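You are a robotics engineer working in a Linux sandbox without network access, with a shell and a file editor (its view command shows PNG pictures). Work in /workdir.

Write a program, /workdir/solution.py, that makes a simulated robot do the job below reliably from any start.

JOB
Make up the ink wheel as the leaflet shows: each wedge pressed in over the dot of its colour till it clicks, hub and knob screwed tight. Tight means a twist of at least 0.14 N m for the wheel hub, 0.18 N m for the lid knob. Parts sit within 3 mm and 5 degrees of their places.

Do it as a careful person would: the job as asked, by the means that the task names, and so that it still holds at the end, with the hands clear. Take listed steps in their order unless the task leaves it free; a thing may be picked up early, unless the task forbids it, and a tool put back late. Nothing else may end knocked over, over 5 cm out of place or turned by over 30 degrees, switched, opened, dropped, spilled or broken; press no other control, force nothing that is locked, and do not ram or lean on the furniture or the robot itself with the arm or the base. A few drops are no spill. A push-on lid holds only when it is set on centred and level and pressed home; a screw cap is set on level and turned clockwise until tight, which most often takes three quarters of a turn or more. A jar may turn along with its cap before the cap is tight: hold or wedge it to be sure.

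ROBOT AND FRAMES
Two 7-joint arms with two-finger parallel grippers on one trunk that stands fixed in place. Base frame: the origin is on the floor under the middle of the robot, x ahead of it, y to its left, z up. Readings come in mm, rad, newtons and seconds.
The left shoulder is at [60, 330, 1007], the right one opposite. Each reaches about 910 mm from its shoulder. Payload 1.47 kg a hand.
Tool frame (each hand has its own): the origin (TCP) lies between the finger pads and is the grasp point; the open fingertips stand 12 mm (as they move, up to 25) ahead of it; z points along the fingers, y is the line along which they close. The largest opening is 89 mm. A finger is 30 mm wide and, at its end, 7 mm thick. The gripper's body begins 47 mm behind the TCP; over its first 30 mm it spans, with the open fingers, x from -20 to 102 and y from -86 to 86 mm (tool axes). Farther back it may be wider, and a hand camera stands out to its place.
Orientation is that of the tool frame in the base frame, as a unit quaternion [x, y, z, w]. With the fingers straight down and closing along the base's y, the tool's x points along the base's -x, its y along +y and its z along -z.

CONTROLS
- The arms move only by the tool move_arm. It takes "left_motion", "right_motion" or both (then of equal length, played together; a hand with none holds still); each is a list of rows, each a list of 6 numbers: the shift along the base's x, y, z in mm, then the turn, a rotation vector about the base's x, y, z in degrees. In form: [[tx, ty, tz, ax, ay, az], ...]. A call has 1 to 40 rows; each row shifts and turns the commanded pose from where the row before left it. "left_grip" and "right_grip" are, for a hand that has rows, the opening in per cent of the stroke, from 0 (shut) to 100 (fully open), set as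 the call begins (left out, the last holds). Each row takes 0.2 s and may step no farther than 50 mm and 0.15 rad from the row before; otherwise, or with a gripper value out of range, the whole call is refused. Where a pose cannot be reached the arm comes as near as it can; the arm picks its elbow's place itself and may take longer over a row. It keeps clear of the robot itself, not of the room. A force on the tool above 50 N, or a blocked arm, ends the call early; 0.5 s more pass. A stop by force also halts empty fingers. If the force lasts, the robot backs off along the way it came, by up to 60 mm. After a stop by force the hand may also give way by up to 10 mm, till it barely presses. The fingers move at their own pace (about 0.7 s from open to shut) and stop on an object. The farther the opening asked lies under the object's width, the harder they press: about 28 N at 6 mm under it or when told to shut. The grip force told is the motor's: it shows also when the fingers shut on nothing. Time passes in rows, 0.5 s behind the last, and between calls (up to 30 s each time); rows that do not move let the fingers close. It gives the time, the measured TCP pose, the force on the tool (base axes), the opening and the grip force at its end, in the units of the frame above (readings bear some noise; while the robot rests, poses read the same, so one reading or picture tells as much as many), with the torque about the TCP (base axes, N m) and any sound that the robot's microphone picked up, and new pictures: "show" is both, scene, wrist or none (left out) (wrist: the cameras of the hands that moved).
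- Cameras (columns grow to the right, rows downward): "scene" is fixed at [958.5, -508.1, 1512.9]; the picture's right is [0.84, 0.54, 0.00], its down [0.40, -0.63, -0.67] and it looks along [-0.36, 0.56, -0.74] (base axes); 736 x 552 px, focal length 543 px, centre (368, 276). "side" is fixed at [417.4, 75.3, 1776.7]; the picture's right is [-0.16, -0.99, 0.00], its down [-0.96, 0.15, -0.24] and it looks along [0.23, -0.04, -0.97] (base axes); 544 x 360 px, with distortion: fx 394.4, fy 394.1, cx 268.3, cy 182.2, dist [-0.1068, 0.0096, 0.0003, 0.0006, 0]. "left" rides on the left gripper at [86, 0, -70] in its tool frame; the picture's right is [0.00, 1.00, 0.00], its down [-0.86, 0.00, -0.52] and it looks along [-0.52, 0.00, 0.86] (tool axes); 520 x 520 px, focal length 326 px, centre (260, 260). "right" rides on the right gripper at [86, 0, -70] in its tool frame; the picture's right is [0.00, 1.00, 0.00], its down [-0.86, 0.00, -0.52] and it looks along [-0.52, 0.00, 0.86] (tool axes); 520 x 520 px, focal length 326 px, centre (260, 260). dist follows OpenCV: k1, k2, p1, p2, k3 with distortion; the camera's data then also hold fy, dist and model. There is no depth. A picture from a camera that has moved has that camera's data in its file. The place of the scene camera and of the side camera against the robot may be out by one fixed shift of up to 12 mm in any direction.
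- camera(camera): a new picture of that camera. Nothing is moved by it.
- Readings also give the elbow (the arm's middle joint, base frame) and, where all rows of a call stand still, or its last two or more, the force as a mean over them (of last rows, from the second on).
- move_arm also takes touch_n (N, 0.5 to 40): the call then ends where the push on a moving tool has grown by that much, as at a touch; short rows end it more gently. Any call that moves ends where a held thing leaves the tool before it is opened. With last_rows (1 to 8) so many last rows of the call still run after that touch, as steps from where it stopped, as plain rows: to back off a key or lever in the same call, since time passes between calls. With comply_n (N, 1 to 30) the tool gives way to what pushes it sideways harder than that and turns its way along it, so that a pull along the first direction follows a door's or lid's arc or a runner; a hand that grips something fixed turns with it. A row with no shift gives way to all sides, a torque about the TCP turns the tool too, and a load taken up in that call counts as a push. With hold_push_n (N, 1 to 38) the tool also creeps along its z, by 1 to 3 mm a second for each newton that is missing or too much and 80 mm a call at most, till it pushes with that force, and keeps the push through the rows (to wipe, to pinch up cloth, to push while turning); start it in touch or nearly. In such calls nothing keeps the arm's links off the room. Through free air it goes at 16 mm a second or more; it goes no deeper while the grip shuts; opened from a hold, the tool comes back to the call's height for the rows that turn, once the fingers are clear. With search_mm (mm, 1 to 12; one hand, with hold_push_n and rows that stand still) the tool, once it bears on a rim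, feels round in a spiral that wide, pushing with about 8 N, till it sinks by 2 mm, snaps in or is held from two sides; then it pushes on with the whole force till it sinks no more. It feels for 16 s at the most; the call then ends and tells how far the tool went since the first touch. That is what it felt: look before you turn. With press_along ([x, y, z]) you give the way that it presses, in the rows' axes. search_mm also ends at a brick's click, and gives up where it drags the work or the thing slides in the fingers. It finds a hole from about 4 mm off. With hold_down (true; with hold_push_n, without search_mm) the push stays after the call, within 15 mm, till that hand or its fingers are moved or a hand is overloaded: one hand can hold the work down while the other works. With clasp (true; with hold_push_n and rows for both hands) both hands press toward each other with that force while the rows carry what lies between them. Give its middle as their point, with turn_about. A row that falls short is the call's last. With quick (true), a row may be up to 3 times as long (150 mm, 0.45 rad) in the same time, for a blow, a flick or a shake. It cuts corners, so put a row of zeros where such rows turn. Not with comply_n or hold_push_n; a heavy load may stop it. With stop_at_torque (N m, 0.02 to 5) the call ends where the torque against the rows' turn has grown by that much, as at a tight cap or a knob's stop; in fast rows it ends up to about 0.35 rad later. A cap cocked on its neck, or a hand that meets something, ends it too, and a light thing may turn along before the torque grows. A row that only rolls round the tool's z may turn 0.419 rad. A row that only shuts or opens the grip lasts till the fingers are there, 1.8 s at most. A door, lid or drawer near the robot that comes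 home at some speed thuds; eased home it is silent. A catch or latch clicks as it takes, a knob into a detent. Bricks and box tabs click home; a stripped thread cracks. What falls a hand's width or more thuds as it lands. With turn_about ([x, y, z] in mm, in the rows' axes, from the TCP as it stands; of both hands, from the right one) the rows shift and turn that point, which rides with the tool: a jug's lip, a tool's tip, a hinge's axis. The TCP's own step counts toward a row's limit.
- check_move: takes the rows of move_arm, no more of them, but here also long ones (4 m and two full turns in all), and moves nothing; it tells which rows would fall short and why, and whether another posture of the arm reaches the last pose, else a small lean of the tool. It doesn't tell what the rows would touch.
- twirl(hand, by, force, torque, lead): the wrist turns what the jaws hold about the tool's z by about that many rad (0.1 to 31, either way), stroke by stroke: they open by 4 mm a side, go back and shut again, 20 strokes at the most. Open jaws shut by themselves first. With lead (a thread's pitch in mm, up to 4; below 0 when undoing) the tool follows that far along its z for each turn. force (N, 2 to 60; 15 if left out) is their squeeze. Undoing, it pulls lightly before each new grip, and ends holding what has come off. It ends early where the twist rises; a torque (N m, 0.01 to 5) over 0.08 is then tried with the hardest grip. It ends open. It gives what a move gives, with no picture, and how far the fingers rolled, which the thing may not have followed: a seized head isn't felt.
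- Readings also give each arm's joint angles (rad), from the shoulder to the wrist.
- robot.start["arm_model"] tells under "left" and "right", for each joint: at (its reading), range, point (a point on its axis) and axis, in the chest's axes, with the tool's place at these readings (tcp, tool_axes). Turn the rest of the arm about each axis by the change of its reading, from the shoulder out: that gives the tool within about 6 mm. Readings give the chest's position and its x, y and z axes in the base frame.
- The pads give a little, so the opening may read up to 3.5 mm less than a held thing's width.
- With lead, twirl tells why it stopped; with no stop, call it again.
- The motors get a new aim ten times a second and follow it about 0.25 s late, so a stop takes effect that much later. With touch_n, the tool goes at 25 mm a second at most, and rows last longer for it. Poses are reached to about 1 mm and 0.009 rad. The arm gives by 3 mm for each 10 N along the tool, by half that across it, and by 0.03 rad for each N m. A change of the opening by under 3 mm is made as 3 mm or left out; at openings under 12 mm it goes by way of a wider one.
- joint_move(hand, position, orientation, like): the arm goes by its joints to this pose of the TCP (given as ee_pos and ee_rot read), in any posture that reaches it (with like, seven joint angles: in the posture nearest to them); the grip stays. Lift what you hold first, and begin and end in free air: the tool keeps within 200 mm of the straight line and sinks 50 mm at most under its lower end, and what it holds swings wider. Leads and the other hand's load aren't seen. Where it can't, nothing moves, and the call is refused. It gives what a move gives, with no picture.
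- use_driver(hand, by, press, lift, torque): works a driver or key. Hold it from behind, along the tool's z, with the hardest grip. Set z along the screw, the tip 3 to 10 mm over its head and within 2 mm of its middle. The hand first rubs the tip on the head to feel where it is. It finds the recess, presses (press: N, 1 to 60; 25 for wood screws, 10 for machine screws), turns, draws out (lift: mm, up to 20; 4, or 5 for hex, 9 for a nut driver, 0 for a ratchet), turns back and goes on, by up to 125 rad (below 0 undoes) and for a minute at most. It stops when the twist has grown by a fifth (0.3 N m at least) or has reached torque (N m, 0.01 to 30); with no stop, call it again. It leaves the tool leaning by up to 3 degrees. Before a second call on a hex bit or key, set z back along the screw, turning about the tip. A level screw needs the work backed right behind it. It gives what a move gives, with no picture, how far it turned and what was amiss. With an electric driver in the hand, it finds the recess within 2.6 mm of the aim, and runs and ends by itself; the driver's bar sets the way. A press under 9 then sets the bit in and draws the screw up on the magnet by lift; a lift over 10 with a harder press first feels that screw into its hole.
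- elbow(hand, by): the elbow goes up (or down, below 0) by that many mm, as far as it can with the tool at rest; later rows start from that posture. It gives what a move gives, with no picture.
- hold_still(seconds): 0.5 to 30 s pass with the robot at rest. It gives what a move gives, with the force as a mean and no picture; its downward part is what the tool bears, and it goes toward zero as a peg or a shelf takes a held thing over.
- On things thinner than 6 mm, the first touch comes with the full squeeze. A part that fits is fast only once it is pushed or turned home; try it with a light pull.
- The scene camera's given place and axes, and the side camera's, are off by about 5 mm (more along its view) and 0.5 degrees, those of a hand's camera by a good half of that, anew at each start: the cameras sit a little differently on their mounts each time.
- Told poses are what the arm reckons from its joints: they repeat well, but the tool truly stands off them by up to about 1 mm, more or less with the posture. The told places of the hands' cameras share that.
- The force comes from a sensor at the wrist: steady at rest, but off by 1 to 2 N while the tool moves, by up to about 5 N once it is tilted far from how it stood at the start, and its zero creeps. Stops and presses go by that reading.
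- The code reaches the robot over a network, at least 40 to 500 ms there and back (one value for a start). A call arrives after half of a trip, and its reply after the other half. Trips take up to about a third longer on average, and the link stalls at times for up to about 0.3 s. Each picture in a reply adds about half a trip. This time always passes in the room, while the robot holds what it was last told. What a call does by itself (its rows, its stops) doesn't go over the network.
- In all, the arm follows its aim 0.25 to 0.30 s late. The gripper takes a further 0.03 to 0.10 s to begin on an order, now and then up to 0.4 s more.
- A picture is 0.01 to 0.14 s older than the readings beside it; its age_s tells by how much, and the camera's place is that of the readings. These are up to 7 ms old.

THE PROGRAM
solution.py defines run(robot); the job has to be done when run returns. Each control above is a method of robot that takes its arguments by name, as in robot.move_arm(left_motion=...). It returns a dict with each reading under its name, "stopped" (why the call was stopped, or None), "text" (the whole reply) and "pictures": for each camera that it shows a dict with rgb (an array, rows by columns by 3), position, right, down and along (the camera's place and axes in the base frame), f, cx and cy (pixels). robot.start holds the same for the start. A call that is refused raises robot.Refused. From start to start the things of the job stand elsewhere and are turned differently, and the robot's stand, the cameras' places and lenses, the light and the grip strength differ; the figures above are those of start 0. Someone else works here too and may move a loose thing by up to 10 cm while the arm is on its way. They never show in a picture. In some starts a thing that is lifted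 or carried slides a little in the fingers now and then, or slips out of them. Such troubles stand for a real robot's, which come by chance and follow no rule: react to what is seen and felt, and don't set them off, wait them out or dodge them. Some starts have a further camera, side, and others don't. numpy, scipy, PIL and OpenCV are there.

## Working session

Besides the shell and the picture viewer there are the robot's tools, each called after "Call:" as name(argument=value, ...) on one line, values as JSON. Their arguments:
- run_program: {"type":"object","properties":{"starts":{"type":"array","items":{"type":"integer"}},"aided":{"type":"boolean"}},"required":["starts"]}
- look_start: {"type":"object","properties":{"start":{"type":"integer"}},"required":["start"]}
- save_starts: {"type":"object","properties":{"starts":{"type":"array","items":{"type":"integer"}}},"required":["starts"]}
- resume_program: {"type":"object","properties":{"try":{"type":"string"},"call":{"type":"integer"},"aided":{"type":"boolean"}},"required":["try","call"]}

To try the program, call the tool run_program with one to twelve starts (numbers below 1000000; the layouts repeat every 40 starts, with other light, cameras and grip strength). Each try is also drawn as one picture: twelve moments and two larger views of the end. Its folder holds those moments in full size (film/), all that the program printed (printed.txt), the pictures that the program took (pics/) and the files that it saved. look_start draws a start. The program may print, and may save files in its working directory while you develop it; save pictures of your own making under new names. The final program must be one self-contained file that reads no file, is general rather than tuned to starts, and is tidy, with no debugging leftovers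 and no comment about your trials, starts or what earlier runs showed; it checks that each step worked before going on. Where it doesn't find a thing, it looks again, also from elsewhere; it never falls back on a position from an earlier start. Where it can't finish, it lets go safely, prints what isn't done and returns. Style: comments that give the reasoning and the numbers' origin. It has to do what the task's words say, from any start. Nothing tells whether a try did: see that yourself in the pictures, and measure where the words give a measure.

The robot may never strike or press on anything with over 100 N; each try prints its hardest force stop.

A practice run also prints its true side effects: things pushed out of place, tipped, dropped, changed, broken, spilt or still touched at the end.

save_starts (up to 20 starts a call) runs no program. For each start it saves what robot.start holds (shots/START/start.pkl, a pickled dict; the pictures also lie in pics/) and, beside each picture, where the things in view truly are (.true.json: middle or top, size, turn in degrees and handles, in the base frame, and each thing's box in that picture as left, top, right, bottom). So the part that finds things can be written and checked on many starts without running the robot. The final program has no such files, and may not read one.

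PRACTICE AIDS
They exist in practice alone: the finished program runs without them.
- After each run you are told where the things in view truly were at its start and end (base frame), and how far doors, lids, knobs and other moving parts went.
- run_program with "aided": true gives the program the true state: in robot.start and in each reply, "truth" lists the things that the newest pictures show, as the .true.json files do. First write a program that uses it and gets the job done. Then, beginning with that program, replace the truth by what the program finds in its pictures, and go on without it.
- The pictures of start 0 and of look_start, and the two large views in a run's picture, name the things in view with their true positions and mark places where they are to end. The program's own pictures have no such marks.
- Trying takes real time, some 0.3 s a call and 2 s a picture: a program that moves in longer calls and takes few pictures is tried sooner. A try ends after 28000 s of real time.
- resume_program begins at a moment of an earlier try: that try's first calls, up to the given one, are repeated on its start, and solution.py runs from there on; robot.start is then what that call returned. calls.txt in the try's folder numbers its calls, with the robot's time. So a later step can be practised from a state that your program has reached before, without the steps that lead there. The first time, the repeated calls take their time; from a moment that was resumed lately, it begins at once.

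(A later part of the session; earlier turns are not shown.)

```bash
cd /workdir && cat src/a_geom.py src/b_shapes.py
```

```text
from collections import namedtuple
from itertools import product

import cv2
import numpy as np
from scipy.optimize import least_squares, linear_sum_assignment
from scipy.spatial.transform import Rotation

TABLE = 750.0
TRAY = 755.0
OPEN = 88.9
SPARE = 8.0


def heading(angle):
    """The level unit vector(s) at this many degrees from +x."""
    a = np.radians(angle)
    return np.stack([np.cos(a), np.sin(a), 0 * a], -1)


def bearing(v):
    return float(np.degrees(np.arctan2(v[1], v[0])))


def wrap(angle):
    return (angle + 180) % 360 - 180


def frame(place=(0, 0, 0), yaw=0.0, turn=None):
    """A pose as a 4 x 4 matrix, from a place and either a yaw or a Rotation."""
    pose = np.eye(4)
    pose[:3, :3] = (Rotation.from_euler("z", yaw, degrees=True) if turn is None else turn).as_matrix()
    pose[:3, 3] = place
    return pose


def carry(pose, points):
    return np.asarray(points, float) @ pose[:3, :3].T + pose[:3, 3]


def nudged(pose, step):
    """The pose after a shift (mm) and a turn (degrees) about its own axes."""
    return pose @ frame(step[:3], turn=Rotation.from_rotvec(step[3:], degrees=True))


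def apart(a, b):
    """The level distance between two places."""
    return float(np.hypot(a[0] - b[0], a[1] - b[1]))


def above(place, z):
    return np.array([place[0], place[1], z], float)


def tilt_of(pose):
    return float(np.degrees(np.arccos(np.clip(pose[2, 2], -1, 1))))


def tip_length(gap):
    """How far the fingertips stand ahead of the TCP; measured by touching the table."""
    return float(np.interp(gap, [0, 24, 38, 46, 60, OPEN], [24.6, 25.7, 24.7, 23.8, 21.4, 12.6]))


def hand_points(gap):
    """Points on the outside of the hand, in the tool's frame: fingertips, knuckles, body and camera.

    Body and camera are taken to begin 10 mm sooner than they do, as a margin.
    """
    tip = tip_length(gap)
    levels = [(15, gap / 2, tip), (15, gap / 2 + 7, tip), (15, gap / 2 + 16, tip - 20), (20, gap / 2 + 42, -37)]
    return np.array([[x * half, y * side, z] for half, side, z in levels for x in (-1, -0.5, 0, 0.5, 1) for y in (-1, 1)]
                    + [[102, y, -37] for y in (-25, 25)])
# Sizes in mm, measured in close pictures. Heights count from a part's own foot.
POCKET_R = 43.0     # a seated wedge's middle, from the holder's axis
POCKET_Z = 4.6      # the pockets' floor
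DOT_R = 47.0
STUD_TOP = 18.6
WEDGE_TOP = 20.0
WEDGE_WIDTH = 38.0  # across its two parallel faces


def circle(radius, centre=(0, 0), sides=24):
    return centre + radius * heading(np.arange(sides) * 360 / sides)[:, :2]


def trapezium(inset=0.0):
    """A wedge's outline; x points to its broad end and its flanks slope by 20 degrees."""
    x = WEDGE_WIDTH / 2 - inset
    narrow, broad = 14.0 - inset / np.cos(np.radians(20)) + np.tan(np.radians(20)) * np.array([-x, x])
    return np.array([[-x, -narrow], [x, -broad], [x, broad], [-x, narrow]])


class Shape:
    """A part as the cameras see it: points along its edges, and convex solids that hide edges."""

    def __init__(self, points=(), tangents=(), solids=()):
        self.points = np.reshape(points, (-1, 3))
        self.tangents = np.reshape(tangents, (-1, 3))
        self.solids = list(solids)

    def __add__(self, other):
        return Shape(np.r_[self.points, other.points], np.r_[self.tangents, other.tangents],
                     self.solids + other.solids)

    def at(self, pose):
        return Shape(carry(pose, self.points), self.tangents @ pose[:3, :3].T,
                     [planes @ np.linalg.inv(pose) for planes in self.solids])

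    def hides(self, points, eye):
        """Which of the lines of sight from these points to the eye pass through a solid."""
        hidden = np.zeros(len(points), bool)
        for planes in self.solids:
            height = points @ planes[:, :3].T + planes[:, 3]
            slope = (eye - points) @ planes[:, :3].T
            crossing = -height / np.where(np.abs(slope) < 1e-9, 1e-9, slope)
            enters = np.where(slope < 0, crossing, 0).max(1).clip(0)
            hidden |= enters < np.where(slope >= 0, crossing, 1).min(1)
        return hidden


def line(a, b, spacing=2.5):
    a, b = np.array(a, float), np.array(b, float)
    length = np.linalg.norm(b - a)
    count = max(1, int(length / spacing))
    share = (np.arange(count)[:, None] + 1) / (count + 1)
    return Shape(a + share * (b - a), np.tile((b - a) / length, (count, 1)))


def polygon(outline, z):
    return sum((line([*a, z], [*b, z]) for a, b in zip(outline, np.roll(outline, -1, 0))), Shape())


def ring(radius, z, centre=(0, 0), count=24):
    angles = np.arange(count) * 360 / count
    return Shape([*centre, z] + radius * heading(angles), heading(angles + 90))


def solid(outline, low, high):
    """An upright prism, 0.15 mm undersize so that it doesn't hide the edges on its near side."""
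    outline = np.array(outline, float)
    normals = (np.roll(outline, -1, 0) - outline)[:, ::-1] * [1, -1]
    normals /= np.linalg.norm(normals, axis=1, keepdims=True)
    planes = np.c_[normals, np.zeros(len(outline)), -(normals * outline).sum(1)]
    return Shape(solids=[np.r_[planes, [[0, 0, 1, -high], [0, 0, -1, low]]] + [0, 0, 0, 0.15]])


def box(x, y, z):
    (a, b), (c, d) = sorted(x), sorted(y)
    return solid([[a, c], [b, c], [b, d], [a, d]], *z)


def drum(radius, low, high, count=36):
    return ring(radius, high, count=count) + solid(circle(radius), low, high)


def pocket(index):
    """Where the wedge of this index sits, in the holder's frame: red is on x, the rest clockwise."""
    return frame(POCKET_R * heading(-40.0 * index) + [0, 0, POCKET_Z], -40.0 * index)


def wedge_shape():
    body, pad = trapezium(), trapezium(0.9)
    shape = polygon(pad, WEDGE_TOP) + polygon(body, 17) + polygon(body, 0.5) + solid(body, 0.5, 17) + solid(pad, 16, WEDGE_TOP)
    return sum((line([*corner, 1], [*corner, 17]) for corner in trapezium(0.1)), shape)


def holder_shape(filled=()):
    shape = ring(70, 12.2, count=72) + drum(3, 8, STUD_TOP, 12)
    shape += solid(circle(25, sides=9), 0, 8.3).at(frame(yaw=20))
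    for index in range(9):
        sector = (line([62.4, -21, 12.2], [62.4, 21, 12.2], 4) + line([23.5, -7, 8.3], [23.5, 7, 8.3])
                  + ring(9.5, 4.6, (DOT_R, 0), 18) + ring(11, 4.6, (DOT_R, 0), 18)
                  + box((62.4, 66), (-23, 23), (0, 12.2)))
        divider = box((25, 66), (-1.1, 1.1), (0, 10.3))
        for y in (-1.1, 1.1):
            divider += line([27, y, 10.3], [64, y, 10.3], 4)
        shape += (sector + divider.at(frame(yaw=20))).at(frame(yaw=-40 * index))
    return sum((WEDGE.at(pocket(index)) for index in filled), shape)


def fingers_shape(gap):
    """The fingers and their links in the tool's frame, as far as they stand in the camera's way."""
    shape, tip = Shape(), tip_length(gap)
    for side in (1, -1):
        inner = side * (gap / 2 - 0.5)
        shape += box((-10, 10), (inner, inner + side * 9), (0, tip + 1))
        shape += box((-16, 16), (inner, inner + side * 16), (-50, tip - 6))
        shape += box((-20, 20), (inner, inner + side * 45), (-50, tip - 35))
    return shape


WEDGE = wedge_shape()
HUB = (drum(22.5, 0.6, 14.5) + ring(22.5, 0.6, count=36) + ring(3.5, 0.6, count=10) + drum(11.05, 14, 27.6, 24)
       + ring(2, 52.5, count=8) + solid(circle(3), 27, 51))
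LID = drum(14.7, 23, 35) + ring(14.7, 23) + ring(3.75, 35, count=16) + ring(72, 20, count=36)
KNOB = drum(13.6, 0, 14.3) + ring(13.6, 0, count=36) + ring(3, 0, count=10)
```

```bash
cd /workdir && cat src/c_vision.py
```

```text
class View:
    """One picture of a hand's camera. mount is that camera's error of place and axes."""

    def __init__(self, picture, tool, gap, mount):
        # Blur mixes light, not pixel values, so edges are true only with the gamma undone.
        self.light = (picture["rgb"].astype(np.float32) / 255) ** 2.2
        self.told = np.eye(4)
        self.told[:3] = np.transpose([picture[name] for name in ("right", "down", "along", "position")])
        self.focal, self.centre = picture["f"], np.array([picture["cx"], picture["cy"]]) - 0.5
        self.tool, self.fingers = tool, fingers_shape(gap).at(tool)
        self.remount(mount)

    def remount(self, mount):
        self.pose = nudged(self.told, mount)
        self.eye = self.pose[:3, 3]

    def project(self, points):
        v = (points - self.eye) @ self.pose[:3, :3]
        return self.centre + self.focal * v[..., :2] / np.maximum(v[..., 2:], 1)

    def onto(self, points, z):
        """Where the lines of sight through these points meet the level plane at height z."""
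        return self.eye + (points - self.eye) * (z - self.eye[2]) / (points[..., 2:] - self.eye[2])

    def shows(self, points):
        """Which points are in the picture, clear of the fingers and of the gripper's body."""
        u, v = self.project(points).T
        height, width = self.light.shape[:2]
        inside = (u > 4) & (u < width - 5) & (v > 4) & (v < 0.92 * height)
        return inside & ~self.fingers.hides(points, self.eye)

    def sample(self, pixels):
        flat = pixels.reshape(len(pixels), -1, 2).astype(np.float32)
        light = cv2.remap(self.light, flat, None, cv2.INTER_CUBIC, borderMode=cv2.BORDER_REPLICATE)
        return light.clip(0).reshape(*pixels.shape[:-1], 3)

    def colour(self, points):
        """The median light of these points."""
        return np.median(self.sample(self.project(points)), 0)

    def plan(self, low, high, z, grain):
        """The level plane at height z as a map, its grid of places, and which of them are seen."""
        x, y = np.meshgrid(np.arange(low[0], high[0], grain), np.arange(low[1], high[1], grain), indexing="ij")
        grid = np.stack([x, y, np.full_like(x, z)], -1)
        return self.sample(self.project(grid)), grid, self.shows(grid.reshape(-1, 3)).reshape(x.shape)


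def contrast(a, b):
    """How far two lights differ, plainly and as a share of 0..1 that is alike in light and shade.

    A change of brightness alone counts a third, since shadows make such edges too.
    """
    step, level = a - b, (a + b) / 2 + 0.004
    size = np.linalg.norm(level, axis=-1)
    shade = (step * level).sum(-1) / size
    plain = np.sqrt(np.maximum((step ** 2).sum(-1) - 0.89 * shade ** 2, 0))
    return plain, plain / (plain + 0.06 * size + 0.001)


class Edges:
    """The edge points of a shape that a view should show, and the contrast met across each."""

    def __init__(self, view, shape, pose, reach, others=Shape()):
        placed = shape.at(pose)
        seen = view.shows(placed.points) & ~(placed + others).hides(placed.points, view.eye)
        self.view, self.points = view, shape.points[seen]
        self.pixels = view.project(placed.points[seen])
        along = view.project(placed.points[seen] + 0.1 * placed.tangents[seen]) - self.pixels
        along /= np.linalg.norm(along, axis=1, keepdims=True) + 1e-9
        self.normals = along[:, ::-1] * [1, -1]
        self.middle = int(2 * reach)
        across = np.arange(-self.middle - 2, self.middle + 3)[:, None] / 2
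        if seen.any():
            cuts = self.pixels[:, None] + across * self.normals[:, None]
            light = sum(view.sample(cuts + s * along[:, None]) for s in (-1.5, 0, 1.5)) / 3
        else:
            light = np.zeros((0, len(across), 3))
        self.plain, self.share = contrast(light[:, 4:], light[:, :-4])

    def shift(self, pose):
        """How many pixels each point moves across its edge if the shape takes this pose."""
        return ((self.view.project(carry(pose, self.points)) - self.pixels) * self.normals).sum(1)

    def peaks(self):
        """Where each point's edge truly runs (px across it), and a weight: 0 where there is none."""
        rows = np.arange(len(self.points))
        best = self.plain.argmax(1)
        inner = best.clip(1, 2 * self.middle - 1)
        a, b, c = (self.plain[rows, inner + k] for k in (-1, 0, 1))
        offset = (inner - self.middle + ((a - c) / (2 * (a - 2 * b + c) - 1e-9)).clip(-1, 1)) / 2
        return offset, np.where(best == inner, self.share[rows, inner], 0)


def moved(pose, axes, amounts):
    return nudged(pose, np.asarray(amounts) @ np.eye(6)[list(axes)])


def rates_of(found, pose, axes):
    """Pixels that each edge point moves per mm or degree, a column for each axis."""
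    return np.transpose([np.concatenate([edges.shift(moved(pose, [axis], [0.1])) for edges in found])
                         for axis in axes]) * 10


def search(views, shape, pose, spans, others):
    """The pose, within spans of the one given, that lays the most edges on contrast."""
    rates = rates_of([Edges(view, shape, pose, 1, others) for view in views], pose, spans)
    if len(rates) < 12:
        return pose
    travel = np.abs(rates).max(0) * list(spans.values()) + 1e-6
    share = np.concatenate([Edges(view, shape, pose, np.ceil(travel.sum()) + 1, others).share for view in views])
    # Steps of about a pixel; where that would make over 17 of them, the contrast is smeared to suit.
    counts = np.minimum(np.ceil(travel), 8).astype(int)
    share = cv2.GaussianBlur(share ** 2, (0, 1), max(1, 0.8 * max(travel / counts)))
    ranges = [np.linspace(-span, span, 2 * count + 1) for span, count in zip(spans.values(), counts)]
    trials = np.stack(np.meshgrid(*ranges), -1).reshape(-1, len(spans))
    columns = np.rint(share.shape[1] // 2 + 2 * trials @ rates.T).astype(int)
    return moved(pose, spans, trials[share[np.arange(len(share)), columns].sum(1).argmax()])


def fit(views, shape, pose, spans, others=Shape()):
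    """A shape's pose and how well it agrees with the views (0..1).

    spans tells how far from the pose given to seek: {axis: mm or degrees}, where the axes 0 to 2
    are shifts and 3 to 5 are turns, all in the shape's own frame.
    """
    middle = frame(shape.points.mean(0))
    shape, pose, axes = shape.at(np.linalg.inv(middle)), pose @ middle, list(spans)
    for scale in (1, 0.4):
        for first in range(0, len(axes), 3):
            pose = search(views, shape, pose, {axis: scale * spans[axis] for axis in axes[first:first + 3]}, others)
    for reach in (2, 1.5, 1.5):
        found = [Edges(view, shape, pose, reach, others) for view in views]
        offset, weight = np.concatenate([edges.peaks() for edges in found], 1)
        if np.count_nonzero(weight) < 12:
            return pose @ np.linalg.inv(middle), 0.0
        rates, amounts = rates_of(found, pose, axes), np.zeros(len(axes))
        for _ in range(6):
            # Cauchy weights: an edge that is 0.5 px off counts half.
            pull = rates.T * weight ** 2 / (1 + ((rates @ amounts - offset) / 0.5) ** 2)
            amounts = np.linalg.solve(pull @ rates + 0.01 * np.eye(len(axes)), pull @ offset)
        pose = moved(pose, axes, amounts)
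    return pose @ np.linalg.inv(middle), float(np.mean(weight * (np.abs(rates @ amounts - offset) < 0.8)))


def edge_field(light):
    """A map's edges as vectors of doubled angle: alike for both senses, opposed when crossing."""
    light = cv2.GaussianBlur(light, (0, 0), 0.7)
    level = light + 0.004
    size = np.linalg.norm(level, axis=-1, keepdims=True)
    dx, dy = (step - 0.67 * level * (step * level).sum(-1, keepdims=True) / size ** 2
              for step in np.gradient(light, axis=(0, 1)))
    xx, yy, xy = ((a * b).sum(-1) for a, b in ((dx, dx), (dy, dy), (dx, dy)))
    field = np.stack([xx - yy, 2 * xy], -1) / ((xx + yy)[..., None] + (0.03 * size + 0.0005) ** 2)
    return cv2.GaussianBlur(field.astype(np.float32), (0, 0), 0.9)


def summits(score, count, spacing):
    """The cells of a map's highest values, at least spacing cells apart."""
    score, cells = score.astype(np.float32), []
    for _ in range(count):
        i, j = np.unravel_index(score.argmax(), score.shape)
        cells.append((i, j))
        cv2.circle(score, (int(j), int(i)), int(spacing), -1.0, -1)
    return cells


def spot(view, shape, around, radius, stances, count=1, matches=None):
    """The likeliest poses of a shape within radius of a place, found by matching its edges.

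    stances are the poses to try, told from that place. matches, if given, tells which lights
    are of the shape's colour; the score then grows with their share just inside its edges.
    """
    around = np.asarray(around, float)
    z = around[2] + shape.points[:, 2].mean()
    grain = max(1.0, 1.3 * (view.eye[2] - z) / view.focal)
    half = int((np.linalg.norm(shape.points, axis=1).max() + 15) / grain)
    reach = (int(radius / grain) + half) * grain
    light, grid, seen = view.plan(around - reach, around + reach + grain / 2, z, grain)
    field = edge_field(light) * seen[..., None]
    colour = None if matches is None else (matches(light) & seen).astype(np.float32)
    scores = []
    for stance in stances:
        placed = shape.at(frame(around) @ stance)
        free = ~placed.hides(placed.points, view.eye)
        start, end = (view.onto(points[free], z) for points in (placed.points, placed.points + placed.tangents))
        cells = np.rint((start - around)[:, :2] / grain + half).astype(int).clip(0, 2 * half)
        doubled = 2 * np.arctan2(*(end - start).T[1::-1])
        template = np.zeros((2 * half + 1, 2 * half + 1, 2), np.float32)
        np.add.at(template, tuple(cells.T), -np.c_[np.cos(doubled), np.sin(doubled)])
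        scores.append(cv2.matchTemplate(field, template, cv2.TM_CCORR) / len(cells))
        if matches is not None:
            inside = np.zeros(template.shape[:2], np.float32)
            np.add.at(inside, tuple(np.rint(0.85 * cells + 0.15 * cells.mean(0)).astype(int).T), 1 / len(cells))
            scores[-1] *= cv2.matchTemplate(colour, inside, cv2.TM_CCORR) ** 2
    which = np.argmax(scores, 0)
    return [frame(above(grid[i + half, j + half], around[2])) @ stances[which[i, j]]
            for i, j in summits(np.max(scores, 0), count, 20 / grain)]


def tone(light):
    """Colour as ln(red / green), ln(blue / green) and, with less weight, ln(brightness)."""
    log = np.log(light + 0.002)
    return np.stack([log[..., 0] - log[..., 1], log[..., 2] - log[..., 1], 0.4 * log.mean(-1)], -1)


def patches(view, colour, around, radius, z, count):
    """Places at height z where a patch of this tone stands out from nearly all its surround."""
    around, grain = np.asarray(around, float), 2.0
    light, grid, seen = view.plan(around - radius - 34, around + radius + 34, z, grain)
    tones = cv2.GaussianBlur(tone(light), (0, 0), 1.5)
    # 34 mm is beyond the outline of any patch sought, seen from its middle.
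    shifts = np.rint(34 / grain * heading(np.arange(0, 360, 45.0))[:, :2]).astype(int)
    steps = np.sort([np.linalg.norm(tones - np.roll(tones, shift, (0, 1)), axis=-1) for shift in shifts], 0)[1]
    score = np.exp(-((tones - colour) ** 2).sum(-1) / 0.4) * steps / (steps + 0.3) * seen
    score = cv2.GaussianBlur(score, (0, 0), 2.5) * (np.abs(grid - around)[..., :2].max(-1) <= radius)
    return [grid[cell] for cell in summits(score, count, 25 / grain) if score[cell] > 0.1]


def mount_error(views, shape, poses):
    """The camera's mount error that makes all views agree on one pose of the shape on the table.

    poses are the shape's poses as fitted in each view. 
    """
    marks = []
    for view, pose in zip(views, poses):
        edges = Edges(view, shape, pose, 1.5)
        offset, weight = edges.peaks()
        marks.append((edges, edges.pixels + offset[:, None] * edges.normals, weight))
    first = frame(above(poses[0][:3, 3], TABLE), bearing(poses[0][:, 0]))

    def misfit(x):
        pose, errors = moved(first, (0, 1, 5), x[6:9]), []
        for (edges, pixels, weight), stray in zip(marks, x[9:].reshape(-1, 3)):
            edges.view.remount(x[:6])
            found = edges.view.project(carry(pose, edges.points) + stray)
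            errors.append(weight * ((found - pixels) * edges.normals).sum(1))
        # The pulls toward zero: mounts spread by 3 mm and 0.3 degrees, told poses stray by 0.2 mm.
        return np.concatenate(errors + [x[:6] / [3, 3, 3, 0.3, 0.3, 0.3], x[9:] / 0.2])

    return least_squares(misfit, np.zeros(9 + 3 * len(views))).x[:6]
```

```bash
cd /workdir && cat src/d_parts.py
```

```text
# Tones of the inks in the order of their dots, clockwise; measured on wedges in daylight and shade.
INKS = {"red": (2.09, -0.19, -1.35), "orange": (1.27, -1.56, -1.2), "yellow": (0.35, -2.36, -0.95),
        "green": (-1.2, -1.18, -1.35), "teal": (-1.71, 0.02, -1.2), "blue": (-0.66, 1.24, -1.25),
        "purple": (0.7, 1.33, -1.25), "pink": (1.03, 0.35, -0.8), "brown": (0.62, -0.48, -1.45)}
LEAFLET = ("yellow", "orange", "red", "blue", "teal", "green", "brown", "pink", "purple")
WHITE, BLACK = (0.05, -0.1, -0.7), (-0.05, 0.0, -1.8)

# A way to pinch a part: the middle between two faces, the line of closing, the width, how far
# the faces reach from that middle along x, y and z, and the height that the fingers must stay above.
Hold = namedtuple("Hold", "middle line width reach floor", defaults=[-np.inf])
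# One use of a hold: the tool's pose in the part's frame, the width, and how far it is from the best use.
Grip = namedtuple("Grip", "tool width flaw", defaults=[0])


def tipped(angle, about):
    return Rotation.from_rotvec(angle * heading(about), degrees=True)


class Part:
    """A loose part. For work it is pinched along its x, width apart, with the fingertips at height tip.

    seat is the height of its foot on the finished wheel, perch the same when it stands on the pin's top.
    """

    def __init__(self, name, shape, colour, face, radius, top, width, tip, holds, rests,
                 index=None, seat=None, perch=None, torque=None, screw_tip=None):
        self.name, self.shape, self.colour, self.face = name, shape, np.array(colour), face.points
        self.radius, self.top, self.width, self.tip = radius, top, width, tip
        self.holds, self.rests, self.index = holds, rests, index
        self.seat, self.perch, self.torque, self.screw_tip = seat, perch, torque, screw_tip
        self.round = index is None
        self.upright = [frame(yaw=yaw) for yaw in ([0] if self.round else range(0, 360, 8))]
        self.middle = np.array([0, 0, shape.points[:, 2].mean()])
        self.hull = np.r_[shape.points, shape.points * [1, 1, 0], [[0, 0, top]]]
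        self.pose = None  # how it was last seen
        self.home = None  # a flat, free place within reach to put it down on

    @property
    def place(self):
        return carry(self.pose, self.middle)

    def span(self, pose):
        """The heights of the part's lowest and highest point, were it at this pose."""
        heights = carry(pose, self.hull)[:, 2]
        return heights.min(), heights.max()

    def matches(self, light, tolerance=None):
        """Which lights are of the part's colour and of no other ink. A wedge's body is brighter than its pad."""
        tones = tone(light)
        near = np.linalg.norm(tones - self.colour, axis=-1) < (tolerance or (0.65 if self.round else 0.9))
        return near & (self.round or np.linalg.norm(tones[..., None, :] - list(INKS.values()), axis=-1).argmin(-1) == self.index)

    def cover(self, view, pose):
        """The share of the part's top face that has its colour, were it at this pose."""
        points = carry(pose, self.face)
        return float(np.mean(self.matches(view.sample(view.project(points)), 0.65) & view.shows(points)))

    def fill(self, view, pose):
        """The same for all that lies just inside its edges."""
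        points = carry(pose, self.middle + 0.85 * (self.shape.points - self.middle))
        points = points[self.shape.at(pose).hides(points, view.eye)]
        return float(np.mean(self.matches(view.sample(view.project(points))) & view.shows(points)))

    def spans(self, shift, turn):
        """The bounds for a fit that leaves the part free in every way that shows."""
        return {0: shift, 1: shift, 2: 2 * shift, 3: turn, 4: turn, **({} if self.round else {5: turn})}

    def sightings(self, view, around, radius, count):
        """Likely places of the part in a view, as (score, pose), the best first."""
        z = TRAY + self.face[:, 2].mean()
        places = [above(place, TRAY) for place in patches(view, self.colour, around, radius, z, count)]
        if self.round:
            # White on the grey trays is a poor patch, but a circle is quickly matched everywhere.
            places += [pose[:3, 3] for pose in spot(view, self.shape, above(around, TRAY), radius, self.upright, count)]
        found = []
        for place in places:
            pose = spot(view, self.shape, place, 18, self.upright)[0]
            pose, agreement = fit([view], self.shape, pose, {0: 2, 1: 2, 2: 6} if self.round else {0: 2, 1: 2, 5: 5, 2: 6})
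            found.append((agreement * self.cover(view, pose) ** 2, pose))
        return sorted(found, key=lambda sighting: -sighting[0])

    def puzzle_out(self, views, around, others):
        """The score and pose of a part that may lie any way up. The first view is from straight above."""
        shape, found = self.shape.at(frame(-self.middle)), []

        def judged(pose, agreement):
            # The fewer edges of a part upside down agree more easily, by up to a tenth.
            doubt = 0.87 if tilt_of(pose) > 150 else 1
            sunk = self.span(pose)[0] < TABLE - 3
            return doubt * (not sunk) * agreement * np.mean([self.fill(view, pose) for view in views]), pose

        for rest in self.rests:
            stances = [frame(yaw=yaw) @ frame(turn=rest) for yaw in range(0, 360, 8)]
            middle = above(around, TRAY - rest.apply(self.hull - self.middle)[:, 2].min())
            pose = spot(views[0], shape, middle, 22, stances, matches=self.matches)[0]
            # It may lie on other things, so it is first sought along the line of sight.
            sight = frame(pose[:3, 3], turn=Rotation.align_vectors([pose[:3, 3] - views[0].eye], [[0, 0, 1]])[0])
            stance = np.linalg.inv(sight) @ pose
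            sight, _ = fit(views, shape.at(stance), sight, {2: 16, 0: 2, 1: 2}, others)
            found.append(judged(*fit(views, self.shape, sight @ stance @ frame(-self.middle), self.spans(1.5, 8), others)))
        # Either way up its outline is much the same, so the best are tried both ways, in two rounds.
        turned_over = frame(self.middle, turn=tipped(180, 0)) @ frame(-self.middle)
        for count, shift in ((5, 2.5), (2, 1)):
            found.sort(key=lambda entry: -entry[0])
            found += [judged(*fit(views, self.shape, pose @ way, self.spans(shift, 4), others))
                      for _, pose in found[:count] for way in (np.eye(4), turned_over)]
        return max(found, key=lambda entry: entry[0])

    def working_grip(self, side):
        """The grip from straight above, with the camera looking toward side."""
        return Grip(frame([0, 0, self.tip + tip_length(self.width)], turn=attitude(side)), self.width)

    def grips(self, pose):
        """All grips on the part at this pose for which the hand leans by under 45 degrees."""
        for hold, flip, swing in product(self.holds, (0, 180), range(0, 360, 6)):
            turn = (Rotation.align_vectors([hold.line], [[0, 1, 0]])[0]
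                    * Rotation.from_euler("zy", [flip, swing], degrees=True)).as_matrix()
            if (pose[:3, :3] @ turn)[2, 2] > -0.7:
                continue
            # The tips go at least 3 mm over the edge of the faces, and rather 8.
            edge = np.linalg.norm(turn[:, 2] * hold.reach)
            for overlap, aside in product((8, 5.5, 3), (0, -8, 8)):
                tool = frame(hold.middle + turn @ [aside, 0, overlap - edge - tip_length(hold.width)])
                tool[:3, :3] = turn
                if carry(tool, hand_points(hold.width))[:, 2].min() > hold.floor:
                    yield Grip(tool, hold.width, 3 * (8 - overlap) + abs(aside) + abs(hold.width - self.width) ** 0.1 * 10)

    def righting(self, grip):
        """The least tilt with which the part can be set down in this grip, as a Rotation.

        The hand has to stay off the ground. It leans by up to 40 degrees, or by up to 65 if that is
        needed to bring the tilt down to 40: from under 50 each part falls onto its foot.
        """
        back = -grip.tool[:3, 2]
        axis, full = bearing(back) - 90, np.degrees(np.arccos(np.clip(back[2], -1, 1)))
        angles = np.arange(max(0, full - 65, min(40, full - 40)), full + 3, 3)
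        ups = np.cos(np.radians(angles))[:, None] * [0, 0, 1] + np.sin(np.radians(angles))[:, None] * heading(axis + 90)
        points = carry(grip.tool, hand_points(grip.width + 7))
        clear = (points @ ups.T).min(0) > (self.hull @ ups.T).min(0) + 2
        return tipped(angles[clear.argmax() if clear.any() else -1], axis)


def all_parts():
    # A wedge is held by its parallel faces, by a flank and the corner across from it, or by top and foot.
    holds = [Hold((0, 0, 8.5), (1, 0, 0), WEDGE_WIDTH, (0, 7, 11.5)), Hold((3, 0, 10), (0, 0, 1), WEDGE_TOP, (14, 14, 0))]
    holds += [Hold((8.8, -3.7 * side, 8.5), heading(110 * side), 39.3, (0, 0, 9)) for side in (1, -1)]
    # It rests on its foot, an end or a flank, or leans on something; the leans are about 20 degrees apart.
    rests = [tipped(0, 0)] + [tipped(90, about) for about in (90, -90, -20, -160)]
    rests += [tipped(angle, about) for angle, step in ((20, 60), (42, 36), (65, 30)) for about in range(0, 360, step)]
    face = polygon(trapezium(3), 19) + polygon(trapezium(8), 19)
    parts = {name: Part(f"{name} wedge", WEDGE, colour, face, 28, WEDGE_TOP, WEDGE_WIDTH, 12, holds, rests, index)
             for index, (name, colour) in enumerate(INKS.items())}

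    def all_round(low, high, width, floor=-np.inf):
        return [Hold((0, 0, (low + high) / 2), heading(angle), width, (0, 0, (high - low) / 2), floor) for angle in range(0, 180, 15)]

    rests = [tipped(angle, 0) for angle in range(0, 181, 10)]
    parts["hub"] = Part("wheel hub", HUB, WHITE, ring(18, 16) + ring(7, 27), 23, 52.5, 21.6, 18.8,
                        all_round(16.5, 28, 21.6, 17) + all_round(0, 16, 44.5), rests[:14],
                        seat=8.7, perch=STUD_TOP, torque=0.14, screw_tip=22.3)
    parts["lid"] = Part("lid", LID, WHITE, ring(11, 35) + ring(7, 35), 72, 35, 29.6, 24.5,
                        all_round(23, 35, 29.6, 23), rests[:5], seat=16, perch=38.5)
    parts["knob"] = Part("lid knob", KNOB, BLACK, ring(10, 14) + ring(7, 10), 14, 17.2, 27.3, 4,
                         all_round(0, 14.3, 27.3), rests, seat=51, perch=61.3, torque=0.18, screw_tip=5.5)
    return parts
```

```bash
cd /workdir && cat src/e_hand.py
```

```text
DOWN = Rotation.from_quat([0, 1, 0, 0])
STILL = [0.0] * 6
CAMERA = (86.25, 0, -69.9)  # a hand's camera in the tool's frame


class Setback(Exception):
    """A try at a step went wrong; the step looks again and starts over."""


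class Stuck(Exception):
    """The job can't go on."""


def attitude(yaw, lean=(0, 0, 0)):
    """Fingers down with the camera looking toward yaw, then leant by a rotation vector."""
    return Rotation.from_rotvec(lean, degrees=True) * Rotation.from_euler("z", yaw, degrees=True) * DOWN


def yaw_and_lean(pose):
    """The inverse of attitude, for a pose of the tool."""
    axis = np.cross([0, 0, -1], pose[:3, 2])
    lean = (180 - tilt_of(pose)) * axis / max(np.linalg.norm(axis), 1e-9)
    return bearing(Rotation.from_rotvec(-lean, degrees=True).apply(-pose[:3, 0])), lean


class Hand:
    """One arm. Rows add to the commanded pose, so that pose (aim, yaw, lean) is kept here."""

    def __init__(self, robot, side):
        self.robot, self.side = robot, side
        self.sign = 1 if side == "left" else -1
        self.shoulder = np.add(robot.start["chest position"], robot.start["arm_model"][side]["point"][0])
        self.reply = robot.start
        self.mount, self.shifts = np.zeros(6), []
        # The part in the fingers, its pose in the tool's frame, and its width between them.
        self.held, self.load, self.width = None, None, None
        self.yaw = self.yaw_at(self.place, np.degrees(self.read("joint angles")[6]) + 180)
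        self.resync()

    def read(self, name):
        return self.reply[f"{self.side}_{name}"]

    @property
    def place(self):
        return np.array(self.read("ee_pos"), float)

    @property
    def pose(self):
        return frame(self.place, turn=Rotation.from_quat(self.read("ee_rot")))

    @property
    def gap(self):
        return self.read("finger_gap")

    def resync(self):
        self.aim = self.place
        yaw, self.lean = yaw_and_lean(self.pose)
        self.yaw += wrap(yaw - self.yaw)

    def azimuth(self, place):
        return bearing(np.asarray(place)[:2] - self.shoulder[:2])

    def roll(self, place, yaw):
        """About where the last joint stands: 180 with the camera on the far side, 0 and 360 at its ends."""
        return (self.sign * (yaw - self.azimuth(place))) % 360

    def yaw_at(self, place, roll):
        return self.azimuth(place) + self.sign * roll

    def outward(self, place, angle):
        """The lean that points the fingers away from the shoulder."""
        return angle * heading(self.azimuth(place) - 90)

    def slack(self, place, lean=(0, 0, 0)):
        """How many mm of reach are left. By the arm's model its wrist lies 247 mm behind the TCP
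        and 76 mm off the tool's axis, and gets 649 mm from the shoulder."""
        along = Rotation.from_rotvec(lean, degrees=True).apply([0, 0, -1])
        v = np.asarray(place) - 247 * along - self.shoulder
        ahead = v @ along
        return 649 - np.hypot(ahead, np.linalg.norm(v - ahead * along) - 76)

    def lean_for(self, place):
        """The least lean that reaches a place."""
        leans = [self.outward(place, angle) for angle in range(41)]
        return next((lean for lean in leans if self.slack(place, lean) >= SPARE), leans[-1])

    def play(self, rows, gap=None, **options):
        if gap is not None:
            options[self.side + "_grip"] = float(np.clip(100 * gap / OPEN, 0, 100))
        self.reply = self.robot.move_arm(**{self.side + "_motion": rows}, **options)
        stopped = self.reply["stopped"] or ""
        if "left the tool" in stopped or (self.held and self.gap < self.width - 6):
            self.resync()
            raise Setback("it slipped out of the fingers")
        return bool(stopped)

    def move(self, place=None, yaw=None, lean=None, gap=None, pace=40.0):
        """Go straight through free air, by pace mm a row; the wrist turns the way that it can."""
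        place = self.aim if place is None else np.array(place, float)
        lean = self.lean if lean is None else np.array(lean, float)
        yaw = self.yaw if yaw is None else self.yaw_at(place, self.roll(place, yaw))
        swing = abs(yaw - self.yaw) + np.linalg.norm(lean - self.lean)
        count = int(max(1, np.ceil(np.linalg.norm(place - self.aim) / pace), np.ceil(swing / 8)))
        turns = [attitude(self.yaw + s * (yaw - self.yaw), self.lean + s * (lean - self.lean))
                 for s in np.linspace(0, 1, count + 1)]
        rows = [np.r_[(place - self.aim) / count, (b * a.inv()).as_rotvec(degrees=True)].tolist()
                for a, b in zip(turns, turns[1:])]
        start = self.yaw
        for first in range(0, count, 40):
            self.yaw = start + (yaw - start) * min(first + 20, (first + count) / 2) / count
            if self.play(rows[first:first + 40], gap):
                self.resync()
                raise Setback("the hand met something on its way")
        self.aim, self.yaw, self.lean = place, yaw, lean
        if np.linalg.norm(self.place - place) > 2:
            self.play([STILL] * 3)
        if np.linalg.norm(self.place - place) > 2.5:
            note("fell short", self.side, place, self.place - place, self.slack(place, lean), self.roll(place, yaw), self.read("joint angles"), self.read("contact_force"))
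            self.resync()

    def jump(self, place, roll):
        """Go by the joints to a high, free place, into the posture with the elbow on top."""
        place = np.array(place, float)
        yaw = self.yaw_at(place, roll)
        like = [np.radians(-self.sign * self.azimuth(place)), 0, 0, 1.8, 0, 1.3, np.radians(roll - 180)]
        try:
            self.reply = self.robot.joint_move(hand=self.side, position=place.tolist(),
                                               orientation=attitude(yaw).as_quat().tolist(), like=like)
        except self.robot.Refused as refusal:
            raise Setback("the arm can't change its posture") from refusal
        self.yaw = yaw
        self.resync()
        note("jump", self.side, place, self.place - place, self.read("joint angles"), said(self.reply))

    def home_in(self, place, rise, yaw, lean=(0, 0, 0), force=3):
        """Come to a place exactly, along the fingers from rise before it; tells whether a touch came first.

        The arm keeps to its line best in slow descents, mostly to 0.4 mm; what is left is steered out.
        """
        along = attitude(yaw, lean).apply([0, 0, 1])
        for tolerance in (0.7, 0.7, 0.85, 1, 1.2, 1.5):
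            self.move(place - rise * along, yaw, lean)
            if apart(self.place, place - rise * along) < 3:
                touched = self.touch(place[2], force, 1, along)
                if touched or apart(self.place, place) < tolerance:
                    return touched
            note("off", self.place - place)
            self.aim[:2] = self.place[:2]
        raise Setback("the arm does not get there")

    def touch(self, z, force, step=0.8, way=(0, 0, -1)):
        """Sink toward height z till the push has grown by force; tells whether it did."""
        slope = np.array(way) / -way[2]
        while self.aim[2] > z + 0.01:
            count = int(min(40, np.ceil((self.aim[2] - z) / step)))
            row = slope * min(step, (self.aim[2] - z) / count)
            if self.play([[*row.tolist(), 0, 0, 0]] * count, touch_n=force):
                self.aim = self.aim + slope * (self.aim[2] - self.place[2])
                return True
            self.aim = self.aim + count * row
        return False

    def press(self, force):
        """Push down with this force from where the fingers touch; tells whether it snapped.

        Under 22 N the arm gives outward by about 2 mm and would take the work along, so the rows slant back.
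        """
        back = -0.2 * heading(self.azimuth(self.aim))
        self.play([[back[0], back[1], -0.8, 0, 0, 0]] * 25, touch_n=force)
        self.resync()
        return "snap" in self.reply["text"]

    def grip(self, gap):
        self.play([STILL], gap)

    def release(self, gap):
        self.held = None
        self.grip(gap)

    def spin(self):
        """A long clockwise stroke; tells whether the twist rose above the 0.04 N m of a free thread."""
        stopped = self.play([STILL] * 4 + [[0, 0, 0, 0, 0, -10]] * 30, hold_push_n=9, stop_at_torque=0.09)
        note("spin", wrap(self.yaw - yaw_and_lean(self.pose)[0]) % 360, self.place, stopped, self.gap, said(self.reply))
        self.yaw -= 150
        self.resync()
        return stopped

    def tighten(self, push, torque, zero):
        """Turn clockwise by 3 degrees at a time, till that torque or a slide; gives the most that was read."""
        self.play([STILL] * 6, hold_push_n=push)
        start, twists = self.place[2], [0]
        while len(twists) < 16 and max(twists) < torque and self.place[2] > start - 2:
            self.play([[0, 0, 0, 0, 0, -1]] * 3, hold_push_n=push)
            twists.append(self.read("torque")[2] - zero)
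        note("tighten", push, np.array(twists), self.place[2] - start, self.read("grip_force"), said(self.reply))
        self.resync()
        return max(twists)

    def look(self):
        self.play([STILL], show="wrist")
        picture = self.reply["pictures"][self.side]
        # The told camera stands off the told tool by a steady shift of up to 1 mm. It is taken out,
        # or it would count twice whenever the hand turns round between picking and placing.
        self.shifts.append(picture["position"] - carry(self.pose, CAMERA))
        picture["position"] = picture["position"] - np.mean(self.shifts, 0)
        note(self)
        return View(picture, self.pose, self.gap, self.mount)
```

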